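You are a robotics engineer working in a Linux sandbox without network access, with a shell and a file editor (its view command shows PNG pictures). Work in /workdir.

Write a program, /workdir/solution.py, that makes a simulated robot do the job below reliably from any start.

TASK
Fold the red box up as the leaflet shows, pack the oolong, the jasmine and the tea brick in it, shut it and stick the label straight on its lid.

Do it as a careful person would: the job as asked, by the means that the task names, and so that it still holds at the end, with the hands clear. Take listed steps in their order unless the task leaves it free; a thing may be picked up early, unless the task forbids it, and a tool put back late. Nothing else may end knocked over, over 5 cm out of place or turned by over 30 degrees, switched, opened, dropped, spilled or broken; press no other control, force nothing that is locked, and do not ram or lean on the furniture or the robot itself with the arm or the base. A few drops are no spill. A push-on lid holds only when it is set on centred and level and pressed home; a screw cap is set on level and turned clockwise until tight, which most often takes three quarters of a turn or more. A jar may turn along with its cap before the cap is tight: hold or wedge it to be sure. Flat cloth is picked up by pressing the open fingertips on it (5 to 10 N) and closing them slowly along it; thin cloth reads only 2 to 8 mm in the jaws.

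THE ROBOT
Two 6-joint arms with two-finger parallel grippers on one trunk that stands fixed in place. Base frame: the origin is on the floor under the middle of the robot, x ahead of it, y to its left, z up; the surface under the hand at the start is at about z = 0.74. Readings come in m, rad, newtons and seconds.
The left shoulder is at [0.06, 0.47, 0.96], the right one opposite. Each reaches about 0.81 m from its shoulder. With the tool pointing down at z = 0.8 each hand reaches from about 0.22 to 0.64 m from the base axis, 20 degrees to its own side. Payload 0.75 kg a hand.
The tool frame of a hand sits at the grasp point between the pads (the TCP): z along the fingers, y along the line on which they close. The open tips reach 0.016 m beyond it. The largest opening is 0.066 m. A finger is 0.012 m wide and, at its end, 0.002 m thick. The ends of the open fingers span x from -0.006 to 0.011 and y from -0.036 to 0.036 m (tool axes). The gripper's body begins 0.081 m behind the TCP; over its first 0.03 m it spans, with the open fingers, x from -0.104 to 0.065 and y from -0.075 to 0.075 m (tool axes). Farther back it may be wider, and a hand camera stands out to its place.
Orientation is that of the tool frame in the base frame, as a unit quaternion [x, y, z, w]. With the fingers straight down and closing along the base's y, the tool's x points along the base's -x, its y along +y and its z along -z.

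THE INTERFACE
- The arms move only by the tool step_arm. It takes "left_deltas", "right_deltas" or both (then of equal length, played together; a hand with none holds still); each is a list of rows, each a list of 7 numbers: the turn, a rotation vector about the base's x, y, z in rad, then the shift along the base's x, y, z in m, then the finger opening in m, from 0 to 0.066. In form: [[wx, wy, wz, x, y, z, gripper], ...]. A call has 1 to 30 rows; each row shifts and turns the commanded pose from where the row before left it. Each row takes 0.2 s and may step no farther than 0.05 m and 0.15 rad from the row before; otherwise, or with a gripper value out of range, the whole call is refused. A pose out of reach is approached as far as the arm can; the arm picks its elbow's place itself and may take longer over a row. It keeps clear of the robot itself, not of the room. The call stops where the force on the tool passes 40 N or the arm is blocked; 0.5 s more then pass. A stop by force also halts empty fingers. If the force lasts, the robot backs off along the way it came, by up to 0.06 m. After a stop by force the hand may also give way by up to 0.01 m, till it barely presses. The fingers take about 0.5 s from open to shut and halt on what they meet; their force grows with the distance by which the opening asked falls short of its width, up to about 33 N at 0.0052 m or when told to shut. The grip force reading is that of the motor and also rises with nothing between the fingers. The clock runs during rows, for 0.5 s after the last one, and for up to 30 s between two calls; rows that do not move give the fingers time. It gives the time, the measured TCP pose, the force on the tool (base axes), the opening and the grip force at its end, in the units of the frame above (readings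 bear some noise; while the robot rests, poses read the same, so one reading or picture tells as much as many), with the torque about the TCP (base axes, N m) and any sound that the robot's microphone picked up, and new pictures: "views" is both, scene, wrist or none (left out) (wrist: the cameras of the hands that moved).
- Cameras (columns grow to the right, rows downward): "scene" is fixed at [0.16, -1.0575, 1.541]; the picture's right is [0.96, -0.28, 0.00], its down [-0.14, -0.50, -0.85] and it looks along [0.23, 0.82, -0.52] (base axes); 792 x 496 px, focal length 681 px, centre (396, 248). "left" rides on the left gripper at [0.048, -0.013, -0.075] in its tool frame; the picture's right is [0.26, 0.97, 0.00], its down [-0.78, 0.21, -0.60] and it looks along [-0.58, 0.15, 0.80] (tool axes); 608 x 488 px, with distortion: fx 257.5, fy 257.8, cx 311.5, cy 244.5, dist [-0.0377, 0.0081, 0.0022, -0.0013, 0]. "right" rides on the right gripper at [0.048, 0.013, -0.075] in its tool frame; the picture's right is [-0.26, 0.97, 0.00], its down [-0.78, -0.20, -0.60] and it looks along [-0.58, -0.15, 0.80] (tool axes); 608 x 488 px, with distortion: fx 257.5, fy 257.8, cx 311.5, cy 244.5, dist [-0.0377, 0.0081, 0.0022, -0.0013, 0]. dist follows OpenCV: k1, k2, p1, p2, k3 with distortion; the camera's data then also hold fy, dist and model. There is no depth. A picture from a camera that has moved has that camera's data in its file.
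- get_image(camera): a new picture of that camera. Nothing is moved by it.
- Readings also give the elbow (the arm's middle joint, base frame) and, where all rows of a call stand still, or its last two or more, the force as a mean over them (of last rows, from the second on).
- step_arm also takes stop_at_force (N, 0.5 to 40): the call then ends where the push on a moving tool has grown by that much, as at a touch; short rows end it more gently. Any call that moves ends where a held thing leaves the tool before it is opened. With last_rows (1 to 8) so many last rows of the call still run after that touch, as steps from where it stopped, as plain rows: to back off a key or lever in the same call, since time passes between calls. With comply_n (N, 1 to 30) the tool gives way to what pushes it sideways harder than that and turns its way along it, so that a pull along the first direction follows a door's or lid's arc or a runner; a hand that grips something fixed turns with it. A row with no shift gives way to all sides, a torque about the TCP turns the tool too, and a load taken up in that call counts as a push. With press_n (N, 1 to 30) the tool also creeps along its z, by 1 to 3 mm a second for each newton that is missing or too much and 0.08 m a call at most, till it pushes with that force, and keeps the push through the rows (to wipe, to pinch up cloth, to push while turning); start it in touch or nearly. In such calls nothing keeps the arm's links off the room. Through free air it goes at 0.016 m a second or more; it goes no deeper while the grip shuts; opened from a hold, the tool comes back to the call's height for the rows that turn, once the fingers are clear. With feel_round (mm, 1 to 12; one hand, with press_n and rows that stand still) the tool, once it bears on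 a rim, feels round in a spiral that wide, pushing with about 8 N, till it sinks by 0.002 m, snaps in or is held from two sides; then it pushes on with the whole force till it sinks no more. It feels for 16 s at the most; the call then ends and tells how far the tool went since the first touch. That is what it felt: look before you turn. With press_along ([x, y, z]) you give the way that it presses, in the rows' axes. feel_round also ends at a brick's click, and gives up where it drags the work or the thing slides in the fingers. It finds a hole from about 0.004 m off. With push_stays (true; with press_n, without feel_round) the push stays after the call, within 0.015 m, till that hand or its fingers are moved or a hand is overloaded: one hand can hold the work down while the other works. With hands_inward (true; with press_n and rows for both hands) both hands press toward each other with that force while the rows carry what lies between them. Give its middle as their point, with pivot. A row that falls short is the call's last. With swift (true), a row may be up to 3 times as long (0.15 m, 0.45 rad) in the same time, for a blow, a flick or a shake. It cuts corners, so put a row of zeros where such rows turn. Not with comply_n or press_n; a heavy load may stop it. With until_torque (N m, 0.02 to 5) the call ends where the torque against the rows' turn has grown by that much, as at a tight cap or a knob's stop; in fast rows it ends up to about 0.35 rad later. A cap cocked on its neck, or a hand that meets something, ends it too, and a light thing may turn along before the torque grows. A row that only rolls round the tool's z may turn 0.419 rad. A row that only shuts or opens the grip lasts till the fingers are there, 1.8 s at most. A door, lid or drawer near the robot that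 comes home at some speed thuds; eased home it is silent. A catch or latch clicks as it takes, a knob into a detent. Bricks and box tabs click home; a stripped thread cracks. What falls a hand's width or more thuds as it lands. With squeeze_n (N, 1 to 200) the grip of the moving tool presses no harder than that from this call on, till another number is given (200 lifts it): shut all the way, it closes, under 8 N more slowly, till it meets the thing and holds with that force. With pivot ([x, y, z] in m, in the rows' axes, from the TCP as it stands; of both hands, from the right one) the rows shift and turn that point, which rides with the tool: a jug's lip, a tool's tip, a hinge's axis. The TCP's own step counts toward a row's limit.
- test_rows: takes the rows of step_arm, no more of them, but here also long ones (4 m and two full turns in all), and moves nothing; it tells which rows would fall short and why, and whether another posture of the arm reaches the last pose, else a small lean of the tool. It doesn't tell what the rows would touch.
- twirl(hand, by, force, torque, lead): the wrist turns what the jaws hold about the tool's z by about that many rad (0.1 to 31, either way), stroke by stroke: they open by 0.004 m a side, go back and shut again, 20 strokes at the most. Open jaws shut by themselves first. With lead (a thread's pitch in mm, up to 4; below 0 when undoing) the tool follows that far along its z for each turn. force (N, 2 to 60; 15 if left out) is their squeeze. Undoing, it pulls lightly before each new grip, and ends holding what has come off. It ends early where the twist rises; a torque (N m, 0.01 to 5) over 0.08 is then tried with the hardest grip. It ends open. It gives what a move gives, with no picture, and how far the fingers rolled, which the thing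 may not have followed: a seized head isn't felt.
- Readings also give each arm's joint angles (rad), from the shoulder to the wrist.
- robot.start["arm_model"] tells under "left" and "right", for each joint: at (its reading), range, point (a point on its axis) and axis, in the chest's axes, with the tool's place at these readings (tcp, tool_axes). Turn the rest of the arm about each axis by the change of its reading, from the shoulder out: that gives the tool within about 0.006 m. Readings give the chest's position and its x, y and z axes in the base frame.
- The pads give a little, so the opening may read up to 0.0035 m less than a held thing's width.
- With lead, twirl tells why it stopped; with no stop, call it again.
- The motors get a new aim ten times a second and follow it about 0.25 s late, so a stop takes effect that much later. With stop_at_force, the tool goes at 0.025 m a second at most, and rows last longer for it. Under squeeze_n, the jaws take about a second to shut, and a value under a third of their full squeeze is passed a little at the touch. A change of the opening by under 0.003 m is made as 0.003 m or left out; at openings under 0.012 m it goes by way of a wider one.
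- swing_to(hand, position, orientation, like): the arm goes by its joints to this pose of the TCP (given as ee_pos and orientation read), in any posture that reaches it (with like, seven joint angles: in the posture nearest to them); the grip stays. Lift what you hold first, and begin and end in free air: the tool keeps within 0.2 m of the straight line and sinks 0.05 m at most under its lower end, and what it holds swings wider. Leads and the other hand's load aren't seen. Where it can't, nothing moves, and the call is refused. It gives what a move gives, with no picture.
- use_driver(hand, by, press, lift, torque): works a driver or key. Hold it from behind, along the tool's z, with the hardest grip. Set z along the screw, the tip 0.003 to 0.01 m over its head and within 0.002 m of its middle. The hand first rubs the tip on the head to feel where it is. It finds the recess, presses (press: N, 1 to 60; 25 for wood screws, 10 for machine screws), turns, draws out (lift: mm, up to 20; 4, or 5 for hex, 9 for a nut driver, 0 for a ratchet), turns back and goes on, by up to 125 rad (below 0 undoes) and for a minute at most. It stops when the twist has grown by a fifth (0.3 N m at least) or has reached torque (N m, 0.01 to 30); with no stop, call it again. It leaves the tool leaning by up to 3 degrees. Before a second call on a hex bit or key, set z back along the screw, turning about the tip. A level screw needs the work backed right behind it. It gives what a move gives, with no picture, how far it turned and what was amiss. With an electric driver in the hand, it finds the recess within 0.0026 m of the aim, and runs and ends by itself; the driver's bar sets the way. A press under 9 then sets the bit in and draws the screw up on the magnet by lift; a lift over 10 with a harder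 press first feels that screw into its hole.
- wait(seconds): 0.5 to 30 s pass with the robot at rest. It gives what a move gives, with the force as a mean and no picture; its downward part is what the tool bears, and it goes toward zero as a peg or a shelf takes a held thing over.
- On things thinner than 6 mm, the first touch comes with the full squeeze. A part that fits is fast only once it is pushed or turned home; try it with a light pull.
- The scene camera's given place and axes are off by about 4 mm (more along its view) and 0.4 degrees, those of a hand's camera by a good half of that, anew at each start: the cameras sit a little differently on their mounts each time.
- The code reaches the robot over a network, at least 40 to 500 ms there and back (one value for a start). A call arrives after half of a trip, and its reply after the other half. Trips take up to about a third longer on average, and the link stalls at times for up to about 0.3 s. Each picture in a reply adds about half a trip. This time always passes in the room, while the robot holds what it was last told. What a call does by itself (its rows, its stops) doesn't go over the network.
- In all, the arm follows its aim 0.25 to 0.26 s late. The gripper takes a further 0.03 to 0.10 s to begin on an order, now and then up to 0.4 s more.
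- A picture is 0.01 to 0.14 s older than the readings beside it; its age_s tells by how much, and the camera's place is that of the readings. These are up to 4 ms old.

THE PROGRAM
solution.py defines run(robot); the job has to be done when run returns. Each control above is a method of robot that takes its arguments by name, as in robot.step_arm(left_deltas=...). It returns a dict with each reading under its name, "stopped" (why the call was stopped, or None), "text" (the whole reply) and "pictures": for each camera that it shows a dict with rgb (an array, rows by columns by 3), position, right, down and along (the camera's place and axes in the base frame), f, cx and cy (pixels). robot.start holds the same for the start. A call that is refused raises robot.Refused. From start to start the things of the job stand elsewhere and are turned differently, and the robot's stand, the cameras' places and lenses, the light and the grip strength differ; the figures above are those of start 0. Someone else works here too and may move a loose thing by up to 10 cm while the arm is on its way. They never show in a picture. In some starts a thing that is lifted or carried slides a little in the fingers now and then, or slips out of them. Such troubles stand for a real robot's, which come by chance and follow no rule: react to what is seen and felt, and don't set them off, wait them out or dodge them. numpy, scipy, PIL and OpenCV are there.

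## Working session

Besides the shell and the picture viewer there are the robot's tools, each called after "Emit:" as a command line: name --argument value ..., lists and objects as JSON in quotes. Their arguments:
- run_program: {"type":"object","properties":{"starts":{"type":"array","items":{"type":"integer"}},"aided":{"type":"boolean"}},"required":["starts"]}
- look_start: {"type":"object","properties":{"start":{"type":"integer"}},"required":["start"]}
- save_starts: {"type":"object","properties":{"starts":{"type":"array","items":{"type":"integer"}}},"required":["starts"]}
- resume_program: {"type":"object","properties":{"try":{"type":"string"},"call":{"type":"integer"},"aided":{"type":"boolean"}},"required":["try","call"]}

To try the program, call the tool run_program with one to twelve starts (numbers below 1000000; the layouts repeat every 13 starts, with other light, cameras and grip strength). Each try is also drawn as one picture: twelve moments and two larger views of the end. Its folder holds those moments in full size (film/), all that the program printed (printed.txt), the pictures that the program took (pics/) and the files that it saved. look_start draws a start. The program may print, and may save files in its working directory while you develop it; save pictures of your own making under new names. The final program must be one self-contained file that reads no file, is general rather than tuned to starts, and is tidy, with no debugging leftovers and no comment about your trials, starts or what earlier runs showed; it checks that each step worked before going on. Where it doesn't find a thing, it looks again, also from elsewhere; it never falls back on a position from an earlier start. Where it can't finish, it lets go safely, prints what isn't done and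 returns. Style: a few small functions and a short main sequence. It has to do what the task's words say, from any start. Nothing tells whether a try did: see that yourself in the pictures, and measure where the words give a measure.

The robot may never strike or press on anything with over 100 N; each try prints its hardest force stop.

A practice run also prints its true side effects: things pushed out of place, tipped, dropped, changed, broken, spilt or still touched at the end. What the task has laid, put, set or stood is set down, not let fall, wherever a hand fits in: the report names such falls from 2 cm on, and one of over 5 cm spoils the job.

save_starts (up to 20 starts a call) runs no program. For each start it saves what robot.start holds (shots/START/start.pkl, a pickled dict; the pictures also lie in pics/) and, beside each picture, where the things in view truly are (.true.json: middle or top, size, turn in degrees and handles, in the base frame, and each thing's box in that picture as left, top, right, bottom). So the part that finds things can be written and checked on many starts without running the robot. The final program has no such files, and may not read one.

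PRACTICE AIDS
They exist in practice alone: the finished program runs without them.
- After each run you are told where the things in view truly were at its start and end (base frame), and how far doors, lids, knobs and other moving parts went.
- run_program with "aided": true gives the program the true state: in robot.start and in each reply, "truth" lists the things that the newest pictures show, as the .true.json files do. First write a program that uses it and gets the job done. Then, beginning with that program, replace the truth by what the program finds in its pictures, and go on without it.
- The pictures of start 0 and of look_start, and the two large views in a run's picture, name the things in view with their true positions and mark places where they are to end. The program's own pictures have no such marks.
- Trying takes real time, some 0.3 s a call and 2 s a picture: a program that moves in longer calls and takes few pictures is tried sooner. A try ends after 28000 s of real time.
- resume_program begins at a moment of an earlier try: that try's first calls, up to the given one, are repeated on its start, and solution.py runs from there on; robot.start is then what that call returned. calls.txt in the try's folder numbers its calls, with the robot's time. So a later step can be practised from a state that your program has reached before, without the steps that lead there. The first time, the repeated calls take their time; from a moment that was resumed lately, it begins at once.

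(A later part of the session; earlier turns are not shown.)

```bash
cd /workdir; ls; wc -l *.py
```

```text
an1.py
an2.py
an3.py
an4.py
an5.py
an6.py
an7.py
base.py
cal.pkl
chk.py
core.py
dev.py
e.py
geo.py
job.py
kin.py
mk.sh
mont.py
pics
pr.sh
rect.py
room.py
runs
shots
solution.py
start0
sv.sh
t.py
t2.py
v
vis.py
    13 an1.py
    22 an2.py
    30 an3.py
    23 an4.py
    15 an5.py
    41 an6.py
    19 an7.py
    36 base.py
    53 chk.py
   253 core.py
    67 dev.py
    15 e.py
    90 geo.py
   219 job.py
    23 kin.py
    14 mont.py
    33 rect.py
    88 room.py
   862 solution.py
    43 t.py
     5 t2.py
   129 vis.py
  2093 total
```

```bash
cd /workdir; cat core.py vis.py
```

```text
import numpy as np, time, pickle, cv2
from scipy.spatial.transform import Rotation as Rot
from scipy.sparse.csgraph import dijkstra
np.set_printoptions(precision=1,suppress=True,linewidth=200)
TABLE=0.74
OPEN=0.066
UP=np.array([0,0,1.])
def rx(a): c,s=np.cos(a),np.sin(a); return np.array([[1,0,0],[0,c,-s],[0,s,c]])
def ry(a): c,s=np.cos(a),np.sin(a); return np.array([[c,0,s],[0,1,0],[-s,0,c]])
def rz(a): c,s=np.cos(a),np.sin(a); return np.array([[c,-s,0],[s,c,0],[0,0,1]])
def expm(w): return cv2.Rodrigues(np.asarray(w,float))[0]
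def logm(R): return Rot.from_matrix(R).as_rotvec()
def wrap(a): return (a+np.pi)%(2*np.pi)-np.pi
def unit(v): v=np.asarray(v,float); return v/np.linalg.norm(v)
def frame(z,x):
    z=unit(z); x=np.array(x,float); x=unit(x-z*(x@z))
    return np.c_[x,np.cross(z,x),z]
def framey(z,y):
    z=unit(z); y=np.array(y,float); y=unit(y-z*(y@z))
    return np.c_[np.cross(y,z),y,z]
class Failed(Exception): pass
# ---------------------------------------------------------------- arms
L1,L2,L3,BEND=np.hypot(0.06,0.3),0.3,0.1997,np.arctan2(0.06,0.3)
TOOL=np.array([[0,0,1.],[0,1,0],[-1,0,0]])
TIP=np.array([0.0035,0,0.016])
LO=np.array([-3.03,-1.8,0.3,-3.03,-1.8,-3.03]); HI=np.array([3.03,1.19,3.08,3.03,2.17,3.03])
def fk(side,q):
    R=rz(-side*q[0])@ry(q[1]); p=np.array([0.06,0.47*side,0.96])+R@np.array([0.06,0,0.3])
    R=R@ry(q[2]-np.pi/2); p=p+R[:,0]*L2
    R=R@rx(-side*q[3])@ry(q[4])@rx(-side*q[5]); p=p+R[:,0]*L3
    return p,R@TOOL
def ik(side,p,R,near):
    w=p-R[:,2]*L3-np.array([0.06,0.47*side,0.96])
    r=np.hypot(w[0],w[1]); c=(r*r+w[2]**2-L1*L1-L2*L2)/(2*L1*L2)
    if c>1: return None
    e=np.arccos(c)
    q0=-side*np.arctan2(w[1],w[0]); q1=np.arctan2(r,w[2])-np.arctan2(L2*np.sin(e),L1+L2*c)-BEND; q2=e+BEND
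    M=(rz(-side*q0)@ry(q1+q2-np.pi/2)).T@R@TOOL.T
    b=np.arccos(np.clip(M[0,0],-1,1)); a=-side*np.arctan2(M[1,0],-M[2,0]); g=-side*np.arctan2(M[0,1],M[0,2])
    sols=[q for q in (np.array([q0,q1,q2,a,b,g]),np.array([q0,q1,q2,wrap(a+np.pi),-b,wrap(g+np.pi)])) if (q>LO).all() and (q<HI).all()]
    return min(sols,key=lambda q:np.abs(q-near).sum()) if sols else None
def levers(side,q):
    """How the fingertips move with each joint, 6 by 3."""
    def tip(q): p,R=fk(side,q); return p+R@TIP
    p=tip(q)
    return np.array([(tip(q+d*1e-4)-p)/1e-4 for d in np.eye(6)])
def _slab(*rows): return np.array([(x,y,z) for z,x0,x1,y0,y1 in rows for x in (x0,x1) for y in (y0,y1)])/1000
FINGER=[_slab((17,-2,9.5,-1,4),(-9,-11,14.5,1,15)),_slab((-9,-11,14.5,1,15),(-45,-20,21,3,34),(-66,-20,21,3,36))]
SAG=np.array([0,0.035,0.04,0.06,0.012,0])
STIFF=np.array([43,265,227,10.4,37.1,10.4])
class Arm:
    def __init__(s,rig,name,side):
        s.rig,s.name,s.side=rig,name,side
        s.block=slice(0,15) if side>0 else slice(15,30)
        s.read(rig.robot.start)
        s.cmd=fk(side,s.q+SAG*levers(side,s.q)[:,2])
        s.dead=np.array([3,17,6.5,4,4,4])*1e-3; s.bias=np.zeros(6); s.way=np.zeros(6)
        s.aim=s.q.copy(); s.lead=s.q.copy(); s.grip=OPEN; s.push=np.zeros(3); s.load=0.
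    def read(s,r):
        s.q=np.delete(r[s.name+'_joint angles'],2); s.width=r[s.name+'_gripper_width']; s.force=np.array(r[s.name+'_wrist_force']); s.torque=np.array(r.get(s.name+'_ft_torque',[0,0,0]))
    def tool(s,q,x=None):
        c=(s.rig.x if x is None else x)[s.block]; p,R=fk(s.side,q+c[:6])
        return p+c[6:9],R
    def tip(s,q=None):
        p,R=s.tool(s.q if q is None else q)
        return p+R@TIP,R
    def solve(s,p,R,near=None):
        c=s.rig.x[s.block]; q=ik(s.side,p-R@TIP-c[6:9],R,s.aim if near is None else near)
        return None if q is None else q-c[:6]
    def plan(s,poses,step,turn,joint):
        """Joint aims and openings, one a row, through the given fingertip poses."""
        out=[]; q=s.aim; g0=s.grip; F0=s.push
        for pose in poses:
            p,R=pose[:2]; g=pose[2] if len(pose)>2 and pose[2] is not None else g0; F=np.array(pose[3],float) if len(pose)>3 else np.zeros(3); p0,R0=s.tip(q); w=logm(R@R0.T)
            end=s.solve(p,R,pose[4] if len(pose)>4 else q)
            if end is None: raise Failed(f'the {s.name} hand cannot reach {np.round(p*1000)}')
            if joint:
                n=int(np.ceil(max(np.abs(end-q)[:3].sum()*0.5/step,np.abs(end-q)[3:].max()/0.15,1)))
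                fine=[s.tip(q+(end-q)*f) for f in np.linspace(0,1,n+1)]
                n=int(np.ceil(n*max(1,max(np.linalg.norm(logm(a[1]@b[1].T)) for a,b in zip(fine,fine[1:]))/turn)))
                qs=[q+(end-q)*(k+1)/n for k in range(n)]
            else:
                n=int(np.ceil(max(np.linalg.norm(p-p0)/step,np.linalg.norm(w)/turn,np.linalg.norm(F-F0)/3,1e-3))); qs=[]
                for k in range(n):
                    f=(k+1)/n; q=s.solve(p0+(p-p0)*f,expm(w*f)@R0,q)
                    if q is None: raise Failed(f'the {s.name} hand cannot get to {np.round(p*1000)}')
                    qs.append(q)
            out+=[(a,g0+(g-g0)*(k+1)/n,F0+(F-F0)*(k+1)/n) for k,a in enumerate(qs)]; q=qs[-1]; g0=g; F0=F
        return out
    def follow(s,q,poses):
        """The joint angles along the poses from q on, or None where the wrist cannot follow them."""
        qs=[q]
        for a,b in zip(poses,poses[1:]):
            w=logm(b[1]@a[1].T); n=int(np.linalg.norm(w)/.12)+1
            for f in np.arange(1,n+1)/n:
                qs.append(s.solve(a[0]+f*(b[0]-a[0]),expm(f*w)@a[1],qs[-1]))
                if qs[-1] is None or np.abs(qs[-1]-qs[-2]).max()>1: return None
        qs=np.array(qs)
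        return qs if (qs>LO).all() and (qs<HI).all() else None
    def postures(s,poses):
        q=s.solve(*poses[0][:2])
        return [] if q is None else [qs for qs in (s.follow(q,poses),s.follow(flipped(q),poses)) if qs is not None]
    def posture(s,poses):
        """Joint angles for the first pose from which the wrist can follow the rest without turning over."""
        options=s.postures(poses)
        if not options: raise Failed(f'the {s.name} hand cannot make the move from {np.round(poses[0][0]*1000)}')
        return min(options,key=lambda qs:np.abs(qs[0]-s.aim).sum()+3*(qs[0,4]<0)+20*max(0,np.abs(qs[:,[3,5]]).max()-2.75))[0]
    def swing(s,q):
        """By the joints to q, which also gives the arm a known command again."""
        J=levers(s.side,q); s.way=np.sign(q-s.q); p,R=fk(s.side,q+SAG*J[:,2]+s.bias+s.dead*s.way)
        r=s.rig.robot.swing_to(hand=s.name,position=p.tolist(),orientation=Rot.from_matrix(R).as_quat().tolist(),like=np.insert(q,2,0).tolist())
        s.read(r); s.cmd,s.aim,s.lead,s.push=(p,R),q.copy(),q.copy(),np.zeros(3)
        if r['stopped']: s.resync(); raise Failed(f'the {s.name} hand met something on its way')
        if getattr(s.rig,'loud',0): print('    swing',np.degrees(q),np.degrees(s.q))
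    def row(s,q,g,F):
        """One row of step_arm, led by the joints' friction and sag."""
        J=levers(s.side,q); lead=q+J@F/STIFF
        s.way=np.clip(s.way+(lead-s.lead)/0.0015,-1,1); s.aim,s.lead,s.grip,s.push=q,lead,g,F
        p,R=fk(s.side,lead+SAG*J[:,2]+s.bias+s.dead*s.way)
        w,d=logm(R@s.cmd[1].T),p-s.cmd[0]
        w*=min(1,0.149/max(np.linalg.norm(w),1e-9)); d*=min(1,0.049/max(np.linalg.norm(d),1e-9))
        s.cmd=(s.cmd[0]+d,expm(w)@s.cmd[1])
        return [*w,*d,float(np.clip(g,0,OPEN))]
    def resync(s):
        s.cmd=fk(s.side,s.q+SAG*levers(s.side,s.q)[:,2]); s.aim=s.q.copy(); s.lead=s.q.copy(); s.push=np.zeros(3); s.way[:]=0
    def learn(s):
        e=s.aim-s.q
        if np.abs(e[[3,5]]).max()>0.025 and abs(s.q[4])<0.45: e[[3,5]]=0
        e=np.clip(e,-0.015,0.015)*(np.abs(s.way)>0.99)
        s.bias+=0.6*e; s.dead=np.clip(s.dead+0.2*e*s.way,0.001,0.025)
    def at(s,u,v,w): return s.rig.at(-s.side*u,v,w)
    def dir(s,u,v,w): return s.rig.box()[0]@unit([-s.side*u,v,w])
    def pose(s,point,back,camera,grip=None,push=(0,0,0)):
        return s.at(*point),frame(-s.dir(*back),s.dir(*camera)),grip,s.dir(*push)*np.linalg.norm(push) if any(push) else np.zeros(3)
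    def error(s): return s.tip()[0]-s.tip(s.aim)[0]
class Rig:
    def __init__(s,robot):
        s.robot=robot; s.reply=robot.start
        arm=[0.02,0.01,0.012,0.045,0.025,0.04]+[0.004]*3+[0.0025]*3+[0.003]*3
        s.x=np.zeros(39); s.P=np.diag(np.array(arm*2+[0.006]*3+[0.006]*3+[0.02,0.02,0.1])**2)
        s.left,s.right=Arm(s,'left',1),Arm(s,'right',-1); s.arms=(s.left,s.right)
        s.ang={}; s.fixed={}
    def other(s,a): return s.left if a is s.right else s.right
    def call(s,**k):
        s.reply=r=s.robot.step_arm(views='none',**k)
        for a in s.arms: a.read(r)
        if r['stopped']:
            print('STOPPED',r['stopped'])
            for a in s.arms:
                if a.name+'_deltas' in k: a.resync()
        for a in s.arms:
            if abs(a.q[3]-a.aim[3])>2.4: print('FLIPPED',a.name); a.aim,a.lead=flipped(a.aim),flipped(a.lead)
        if getattr(s,'loud',0): print('   ',s.robot.n,*[f"{a.name[0]} F{a.force@s.box()[0]} T{np.array(r[a.name+'_ft_torque'])@s.box()[0]*100} w{a.width*1000:.1f} g{r[a.name+'_finger_force']} p{s.local(a.tip()[0])} e{a.error()@s.box()[0]*1000} r{np.degrees(logm(a.tip()[1]@a.tip(a.aim)[1].T))@s.box()[0]}" for a in s.arms if a.name+'_deltas' in k])
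        if 'click' in r['text']: s.clicks=getattr(s,'clicks',0)+1
        if 'sound' in r['text'] or 'heard' in r['text']: print('SOUND',[l for l in r['text'].split('\n') if 'sound' in l or 'heard' in l])
        return r
    def move(s,paths,step=0.025,turn=0.11,joint=False,free=True,hold=0,**opts):
        plans={a:a.plan(p if isinstance(p,list) else [p],step,turn,joint) for a,p in paths.items()}
        n=max(map(len,plans.values()))+hold
        for k in range(0,n,30):
            if s.call(**{a.name+'_deltas':[a.row(*p[min(i,len(p)-1)]) for i in range(k,min(n,k+30))] for a,p in plans.items()},**opts)['stopped']: return False
        if free:
            for a in plans: a.learn()
        return True
    def settle(s,a,tol=0.0012,tries=3):
        for _ in range(tries):
            if np.linalg.norm(a.error())<tol: break
            e=a.aim-a.q; a.way=np.where(np.abs(e)>0.0015,np.sign(e),a.way*0.5)
            s.call(**{a.name+'_deltas':[a.row(a.aim,a.grip,a.push)]}); a.learn()
    # ------------------------------------------------------------ seeing
    def box(s,x=None):
        b=(s.x if x is None else x)[36:]
        return rz(b[2]),np.array([b[0],b[1],TABLE+CARD/2])
    def at(s,u,v,w=0.):
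        R,t=s.box()
        return t+R@np.array([u,v,w])/1000-UP*CARD/2
    def local(s,p):
        R,t=s.box()
        return (p-t+UP*CARD/2)@R*1000
    def camera(s,view,x):
        if view.arm is None: return view.p0+x[30:33],expm(x[33:36])@view.R0
        a=view.arm; c=x[a.block]; p0,R0=fk(a.side,view.q); p,R=a.tool(view.q,x)
        return p+R@((view.p0-p0)@R0+c[9:12]),R@expm(c[12:15])@R0.T@view.R0
    def look(s,arm=None,pic=None):
        name=arm.name if arm else 'scene'
        if pic is None:
            r=s.robot.get_image(camera=name); pic=r['pictures'][name]; s.truth=r.get('truth')
        v=View(pic); v.arm=arm; v.q=arm.q.copy() if arm else None; v.p0,v.R0=v.p,v.R
        v.p,v.R=s.camera(v,s.x)
        if arm:
            p,R=arm.tool(v.q)
            for k in (1,-1):
                for part in FINGER:
                    hull=cv2.convexHull(v.project(p+((part+[0,arm.width/2,0])*[1,k,1])@R.T).astype(np.int32))
                    cv2.fillConvexPoly(v.hidden,hull,1)
        v.classify()
        return v
    def match(s,views,box,ang):
        """How much of the red in the views a box in this place and fold accounts for."""
        poses=panel_poses(ang); R,t=s.box(np.r_[s.x[:36],box])
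        return np.mean([(v.kind*cover(v,v.R.T@R,(t-v.p)@v.R,poses)).sum()/max((v.kind>0).sum(),200) for v in views])
    def search(s,views,box,free,reach):
        names=list(free); x=np.r_[box,[s.ang.get(n,0.) for n in names]]; x0=x.copy(); spread=np.array([free[n] for n in names],float)
        def score(x): return s.match(views,x[:3],{**s.ang,**dict(zip(names,x[3:]))})-0.002*np.sum(((x-x0)[3:]/spread)**2)
        step=np.r_[reach,reach,reach/0.12,spread]; best=score(x)
        while step[0]>0.0008:
            start=x
            for d in np.diag(step):
                for y in (x+d,x-d):
                    c=score(y)
                    if c>best: x,best=y,c; break
            if x is start: step/=2
            elif (c:=score(2*x-start))>best: x,best=2*x-start,c
        return best,x[:3],dict(zip(names,x[3:]))
    def jacobian(s,fun):
        y=fun(s.x)
        return y,np.stack([(fun(s.x+d*1e-5)-y)/1e-5 for d in np.eye(len(s.x))],1)
    def update(s,H,S,dy,C):
        K=s.P@H.T@np.linalg.inv(S); s.x=s.x+K@dy; s.P=s.P-K@(S-C)@K.T
    def loosen(s,shift,turn):
        s.P[36:,36:]+=np.diag([shift,shift,turn])**2
    def track(s,view,free={},commit=True):
        view.p,view.R=s.camera(view,s.x); Rb,tb=s.box()
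        A0,o0=view.R.T@Rb,(tb-view.p)@view.R
        def rel(x):
            (p,R),(Rb,tb)=s.camera(view,x),s.box(x); D=R.T@Rb@A0.T
            return np.r_[logm(D),(tb-p)@R-D@o0]
        _,H=s.jacobian(rel)
        S=H@s.P@H.T+np.diag([0.005]*3+[0.0008]*3 if view.arm else [0.0003]*3+[0.0003]*3)**2
        f=fit_box(view,A0,o0,S,s.ang,free)
        if f and commit and f['n']>=30:
            s.update(H,S,f['x'][:6],f['cov'][:6,:6]); s.ang=f['ang']; view.p,view.R=s.camera(view,s.x)
        return f
    def fit_fingers(s,view):
        a=view.arm; f=np.linspace(.15,.85,8)[:,None]; P=[]; side=[]
        for k in (1,-1):
            A,B=np.array([8.4,32.4*k,16]),np.array([-1,32.4*k,16]); O=A+[0,2.9*k,0]
            for p,q in ((O+[5.1,10.7*k,-25],O),(A,B),(B,B+[-9.2,2.6*k,-25])): P.append(p+f*(q-p)); side.append(k)
        P=np.array(P)/1000
        def pixels(x):
            p,R=a.tool(view.q,x); c,Rc=s.camera(view,x)
            return view.pix((p+P@R.T-c)@Rc)
        px=pixels(s.x); t=px[:,-1]-px[:,0]; t*=(np.array(side)/np.linalg.norm(t,axis=1))[:,None]
        N=np.repeat(np.c_[-t[:,1],t[:,0]],len(f),0); px=px.reshape(-1,2)
        y,H=s.jacobian(lambda x:(pixels(x).reshape(-1,2)*N).sum(1)); S0=H@s.P@H.T; r=np.zeros(len(y))
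        for reach in (22,12,6,3):
            d=np.arange(-reach,reach+.1,.5); L=px[:,None]+N[:,None]*(r[:,None]+d)[...,None]
            b0,b1=sample(view.bright,L-N[:,None]),sample(view.bright,L+N[:,None]); sc=(b1-b0)*(b0<90)
            z=r+d[sc.argmax(1)]
            for c in (reach,reach/2,reach/4):
                noise=np.diag(np.where(sc.max(1)>12,1.+(c/3)**2,1e6)*(1+((z-r)/c)**2)**2); r=S0@np.linalg.solve(S0+noise,z)
        K=s.P@H.T@np.linalg.inv(S0+noise); s.x=s.x+K@z; s.P=s.P-K@H@s.P
        return int((np.abs(z-r)<1).sum())
# ---------------------------------------------------------------- the blank
CARD=0.0026
def _mirror(poly): return [(-u,v) for u,v in poly][::-1]
def _sym(half): return half+_mirror(half)
def _flip(poly): return [(u,-v) for u,v in poly][::-1]
_EAR=[(90,54.5),(135,54.5),(138.5,58),(138.5,85),(114,100),(90,101)]
_SIDE={'outer':('base',93.3,[(93.3,-52.7),(144.3,-52.7),(144.3,52.7),(93.3,52.7)]),
       'top':('outer',144.3,[(144.3,-49.7),(151,-49.5),(151,49.5),(144.3,49.7)]),
       'inner':('top',151,[(151,-49.5),(201,-46.5),(201,46.5),(151,49.5)]),
       'bear':('back',90,_EAR),'fear':('front',90,_flip(_EAR)),
       'wing':('lid',82.5,[(82.5,105),(94,109.5),(108,121.5),(118,135),(126,150),(126,184),(82.5,198)])}
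PANELS={'base':(None,None,None,_sym([(93.3,-51.5),(93.3,51.5)])),
        'front':('base',(0,-51.5),(-1,0,0),_sym([(0,-92),(7.8,-95.2),(11,-103),(90,-103),(90,-51.5)])),
        'back':('base',(0,51.5),(1,0,0),_sym([(90,51.5),(90,102.1)])),
        'lid':('back',(0,102.1),(1,0,0),_sym([(82.5,102.1),(82.5,202)])),
        'tuck':('lid',(0,202),(1,0,0),_sym([(78.5,202),(78.5,229.5),(76,239),(69,246.5),(58.5,249.5)]))}
for _n,(_p,_u,_poly) in _SIDE.items():
    for _s,_k in ((1,'R'),(-1,'L')):
        PANELS[_n+_k]=(_p+_k if _p in _SIDE else _p,(_s*_u,0),(0,-_s,0),_poly if _s>0 else _mirror(_poly))
def panel_poses(ang):
    T={}
    for n,(par,piv,axis,_) in PANELS.items():
        if par is None: T[n]=(np.eye(3),np.zeros(3)); continue
        Rp,tp=T[par]; a=np.radians(ang.get(n,0.)); R=rx(a*axis[0]) if axis[0] else ry(a*axis[1]); c=np.array([*piv,0])/1000
        T[n]=(Rp@R,tp+Rp@(c-R@c))
    return T
def _samples(step=4.):
    S=[]
    for k,(n,(_,_,_,poly)) in enumerate(PANELS.items()):
        P=np.array(poly,float)
        for a,b in zip(P,np.roll(P,-1,0)):
            L=np.linalg.norm(b-a)
            if L<3: continue
            m=max(1,int(L/step)); t=(b-a)/L
            for f in (np.arange(m)+.5)/m: S.append([k,*((a+f*(b-a))/1000),*t])
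    return np.array(S)
SAMPLES=_samples(); SK=SAMPLES[:,0].astype(int)
def model_points(ang):
    T=panel_poses(ang); Rs=np.array([T[n][0] for n in PANELS])[SK]; ts=np.array([T[n][1] for n in PANELS])[SK]
    return ts+np.einsum('nij,nj->ni',Rs[:,:,:2],SAMPLES[:,1:3]),np.einsum('nij,nj->ni',Rs[:,:,:2],SAMPLES[:,3:5]),Rs[:,:,2]
class View:
    def __init__(s,pic):
        s.rgb=np.asarray(pic['rgb']); s.p=np.array(pic['position'],float)
        U,_,Vt=np.linalg.svd(np.array([pic['right'],pic['down'],pic['along']]).T); s.R=U@Vt
        s.f=np.array([pic['f'],pic.get('fy',pic['f'])]); s.c=np.array([pic['cx'],pic['cy']])-0.5; s.dist=pic.get('dist',[0]*5)
        s.h,s.w=s.rgb.shape[:2]
        im=cv2.GaussianBlur(s.rgb.astype(np.float32),(0,0),0.8); s.im=im
        r,g,b=np.moveaxis(im+6,2,0)
        s.redness=np.log(r/g)-0.35*np.log(g/b)
        s.bright=im.max(2); s.hidden=np.zeros((s.h,s.w),np.uint8)
    def classify(s):
        kind=np.where(s.redness>0.43,1.,np.where(s.bright>70,-1.,0.))*(s.bright>42)*(s.hidden==0)
        s.kind=cv2.resize(kind.astype(np.float32),(s.w//4,s.h//4),interpolation=cv2.INTER_AREA)
    def pix(s,Q):
        z=np.maximum(Q[...,2],0.005); x=Q[...,0]/z; y=Q[...,1]/z; k1,k2,p1,p2,_=s.dist
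        r=np.minimum(x*x+y*y,4.); g=1+k1*r+k2*r*r
        cx,cy=np.clip(x,-2,2),np.clip(y,-2,2)
        return np.stack([x*g+2*p1*cx*cy+p2*(r+2*cx*cx),y*g+p1*(r+2*cy*cy)+2*p2*cx*cy],-1)*s.f+s.c
    def project(s,P): return s.pix((np.asarray(P)-s.p)@s.R)
    def rays(s,px):
        px=np.asarray(px,float).reshape(-1,2); t=(px-s.c)/s.f; x=t.copy()
        for _ in range(6): x+=t-(s.pix(np.c_[x,np.ones(len(x))])-s.c)/s.f
        return np.c_[x,np.ones(len(x))]@s.R.T
    def on_plane(s,px,z):
        d=s.rays(px); return s.p+d*((z-s.p[2])/d[:,2])[:,None]
def sample(img,px):
    return cv2.remap(img,px[...,0].astype(np.float32),px[...,1].astype(np.float32),cv2.INTER_LINEAR,borderMode=cv2.BORDER_REPLICATE)
def silhouette(view,Q,N):
    m=np.zeros((view.h,view.w),np.uint8)
    for side in (-1,0,1):
        q=Q+side*N*CARD/2; px=np.clip(view.pix(q)*8,-1e5,1e5).astype(np.int32)
        for k in range(len(PANELS)):
            a=px[(SK==k)&(q[:,2]>0.01)]
            if len(a)>2: cv2.fillPoly(m,[a],1,shift=3)
    return m
def edge_matches(view,A,o,ang,reach):
    P,T,N=model_points(ang); Q,T,N=P@A.T+o,T@A.T,N@A.T
    px=view.pix(Q); t=view.pix(Q+T*1e-3)-px; t/=np.linalg.norm(t,axis=1)[:,None]+1e-9
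    n=np.c_[t[:,1],-t[:,0]]
    n*=-np.sign(((view.pix(Q+np.cross(N,T)*1e-3)-px)*n).sum(1))[:,None]
    side=np.sign(((view.pix(Q+N*1e-3)-px)*n).sum(1))
    px=view.pix(Q+side[:,None]*N*CARD/2)
    i=np.flatnonzero((Q[:,2]>0.02)&(px>3).all(1)&(px<[view.w-4,view.h-4]).all(1))
    if len(i): i=i[sample(silhouette(view,Q,N).astype(np.float32),px[i,None]+n[i,None]*np.array([2.2,3.5,5.])[:,None]).max(1)<0.3]
    if len(i)==0: return i,side[i],n[i],px[i]
    d=np.arange(-reach-4,reach+4.1,1.); line=px[i,None]+n[i,None]*d[:,None]
    red=sample(view.redness,line)
    lit=(sample(view.bright,line)>42)&(sample(view.hidden,line)==0)&(line>0).all(2)&(line<[view.w-1,view.h-1]).all(2)
    a,b=red[:,:-8],red[:,8:]; slope=np.maximum(red[:,3:-5]-red[:,5:-3],0)
    good=(np.maximum(a,red[:,2:-6])>0.5)&(np.minimum(b,red[:,6:-2])<0.36)&(a>0.36)&lit[:,:-8]&lit[:,8:]
    score=np.where(good,slope/(1+(d[4:-4]/reach)**2),0)
    j=score.argmax(1); found=score.max(1)>0.04
    w=np.where(np.abs(np.arange(score.shape[1])-j[:,None])<=2,slope**2,0)+1e-12
    off=(w*d[4:-4]).sum(1)/w.sum(1)
    i,off=i[found],off[found]
    return i,side[i],n[i],px[i]+n[i]*off[:,None]
def fit_box(view,A0,o0,S,ang,free):
    """Box pose in the camera's axes and the free fold angles, from the red outline."""
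    names=list(free); x=np.zeros(6+len(names)); prior=np.zeros((len(x),len(x)))
    prior[:6,:6]=np.linalg.inv(S); prior[6:,6:]=np.diag([free[n]**-2. for n in names]); eps=np.r_[[1e-5]*6,[1e-3]*len(names)]
    def state(x):
        D=expm(x[:3])
        return D@A0,D@o0+x[3:6],{**ang,**{n:ang.get(n,0)+x[6+k] for k,n in enumerate(names)}}
    for reach in (36,28,20,14,10,7,5,4,3):
        i,side,n,tgt=edge_matches(view,*state(x),reach)
        if len(i)<12: return None
        def res(x):
            A,o,a=state(x); P,_,N=model_points(a)
            return ((view.pix((P[i]+side[:,None]*N[i]*CARD/2)@A.T+o)-tgt)*n).sum(1)
        r0=res(x); J=np.stack([(res(x+d)-r0)/e for e,d in zip(eps,np.diag(eps))],1); dx=np.zeros(len(x))
        for it in range(5):
            c=max(0.8,reach/(2+it)); w=1/(1+((r0+J@dx)/c)**2)**2/(c*c*8)
            H=J.T@(J*w[:,None])+prior; dx=-np.linalg.solve(H,J.T@(w*r0)+prior@x)
        x=x+dx; r=r0+J@dx
    A,o,a=state(x); cov=np.linalg.inv(H)
    return dict(A=A,o=o,ang=a,n=int((np.abs(r)<1.5).sum()),rms=float(np.sqrt(np.mean(np.minimum(r*r,4)))),cov=cov,x=x,sd={n:cov[6+k,6+k]**.5 for k,n in enumerate(names)})
def _corners(poly,step=20.):
    P=np.array(poly,float)
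    return np.vstack([np.linspace(a,b,int(np.linalg.norm(b-a)/step)+1,endpoint=False) for a,b in zip(P,np.roll(P,-1,0))])/1000
CORNERS={n:_corners(p[3]) for n,p in PANELS.items()}
def cover(view,A,o,poses):
    """The box as this view would show it, at a quarter of the picture's size."""
    m=np.zeros(view.kind.shape,np.uint8)
    Q=np.vstack([CORNERS[n]@R[:,:2].T+t for n,(R,t) in poses.items()])@A.T+o
    px=np.clip((view.pix(Q)-1.5)*2,-1e5,1e5).astype(np.int32); k=0
    for C in CORNERS.values():
        a=px[k:k+len(C)][Q[k:k+len(C),2]>0.01]; k+=len(C)
        if len(a)>2: cv2.fillPoly(m,[a],1,shift=3)
    return m
```

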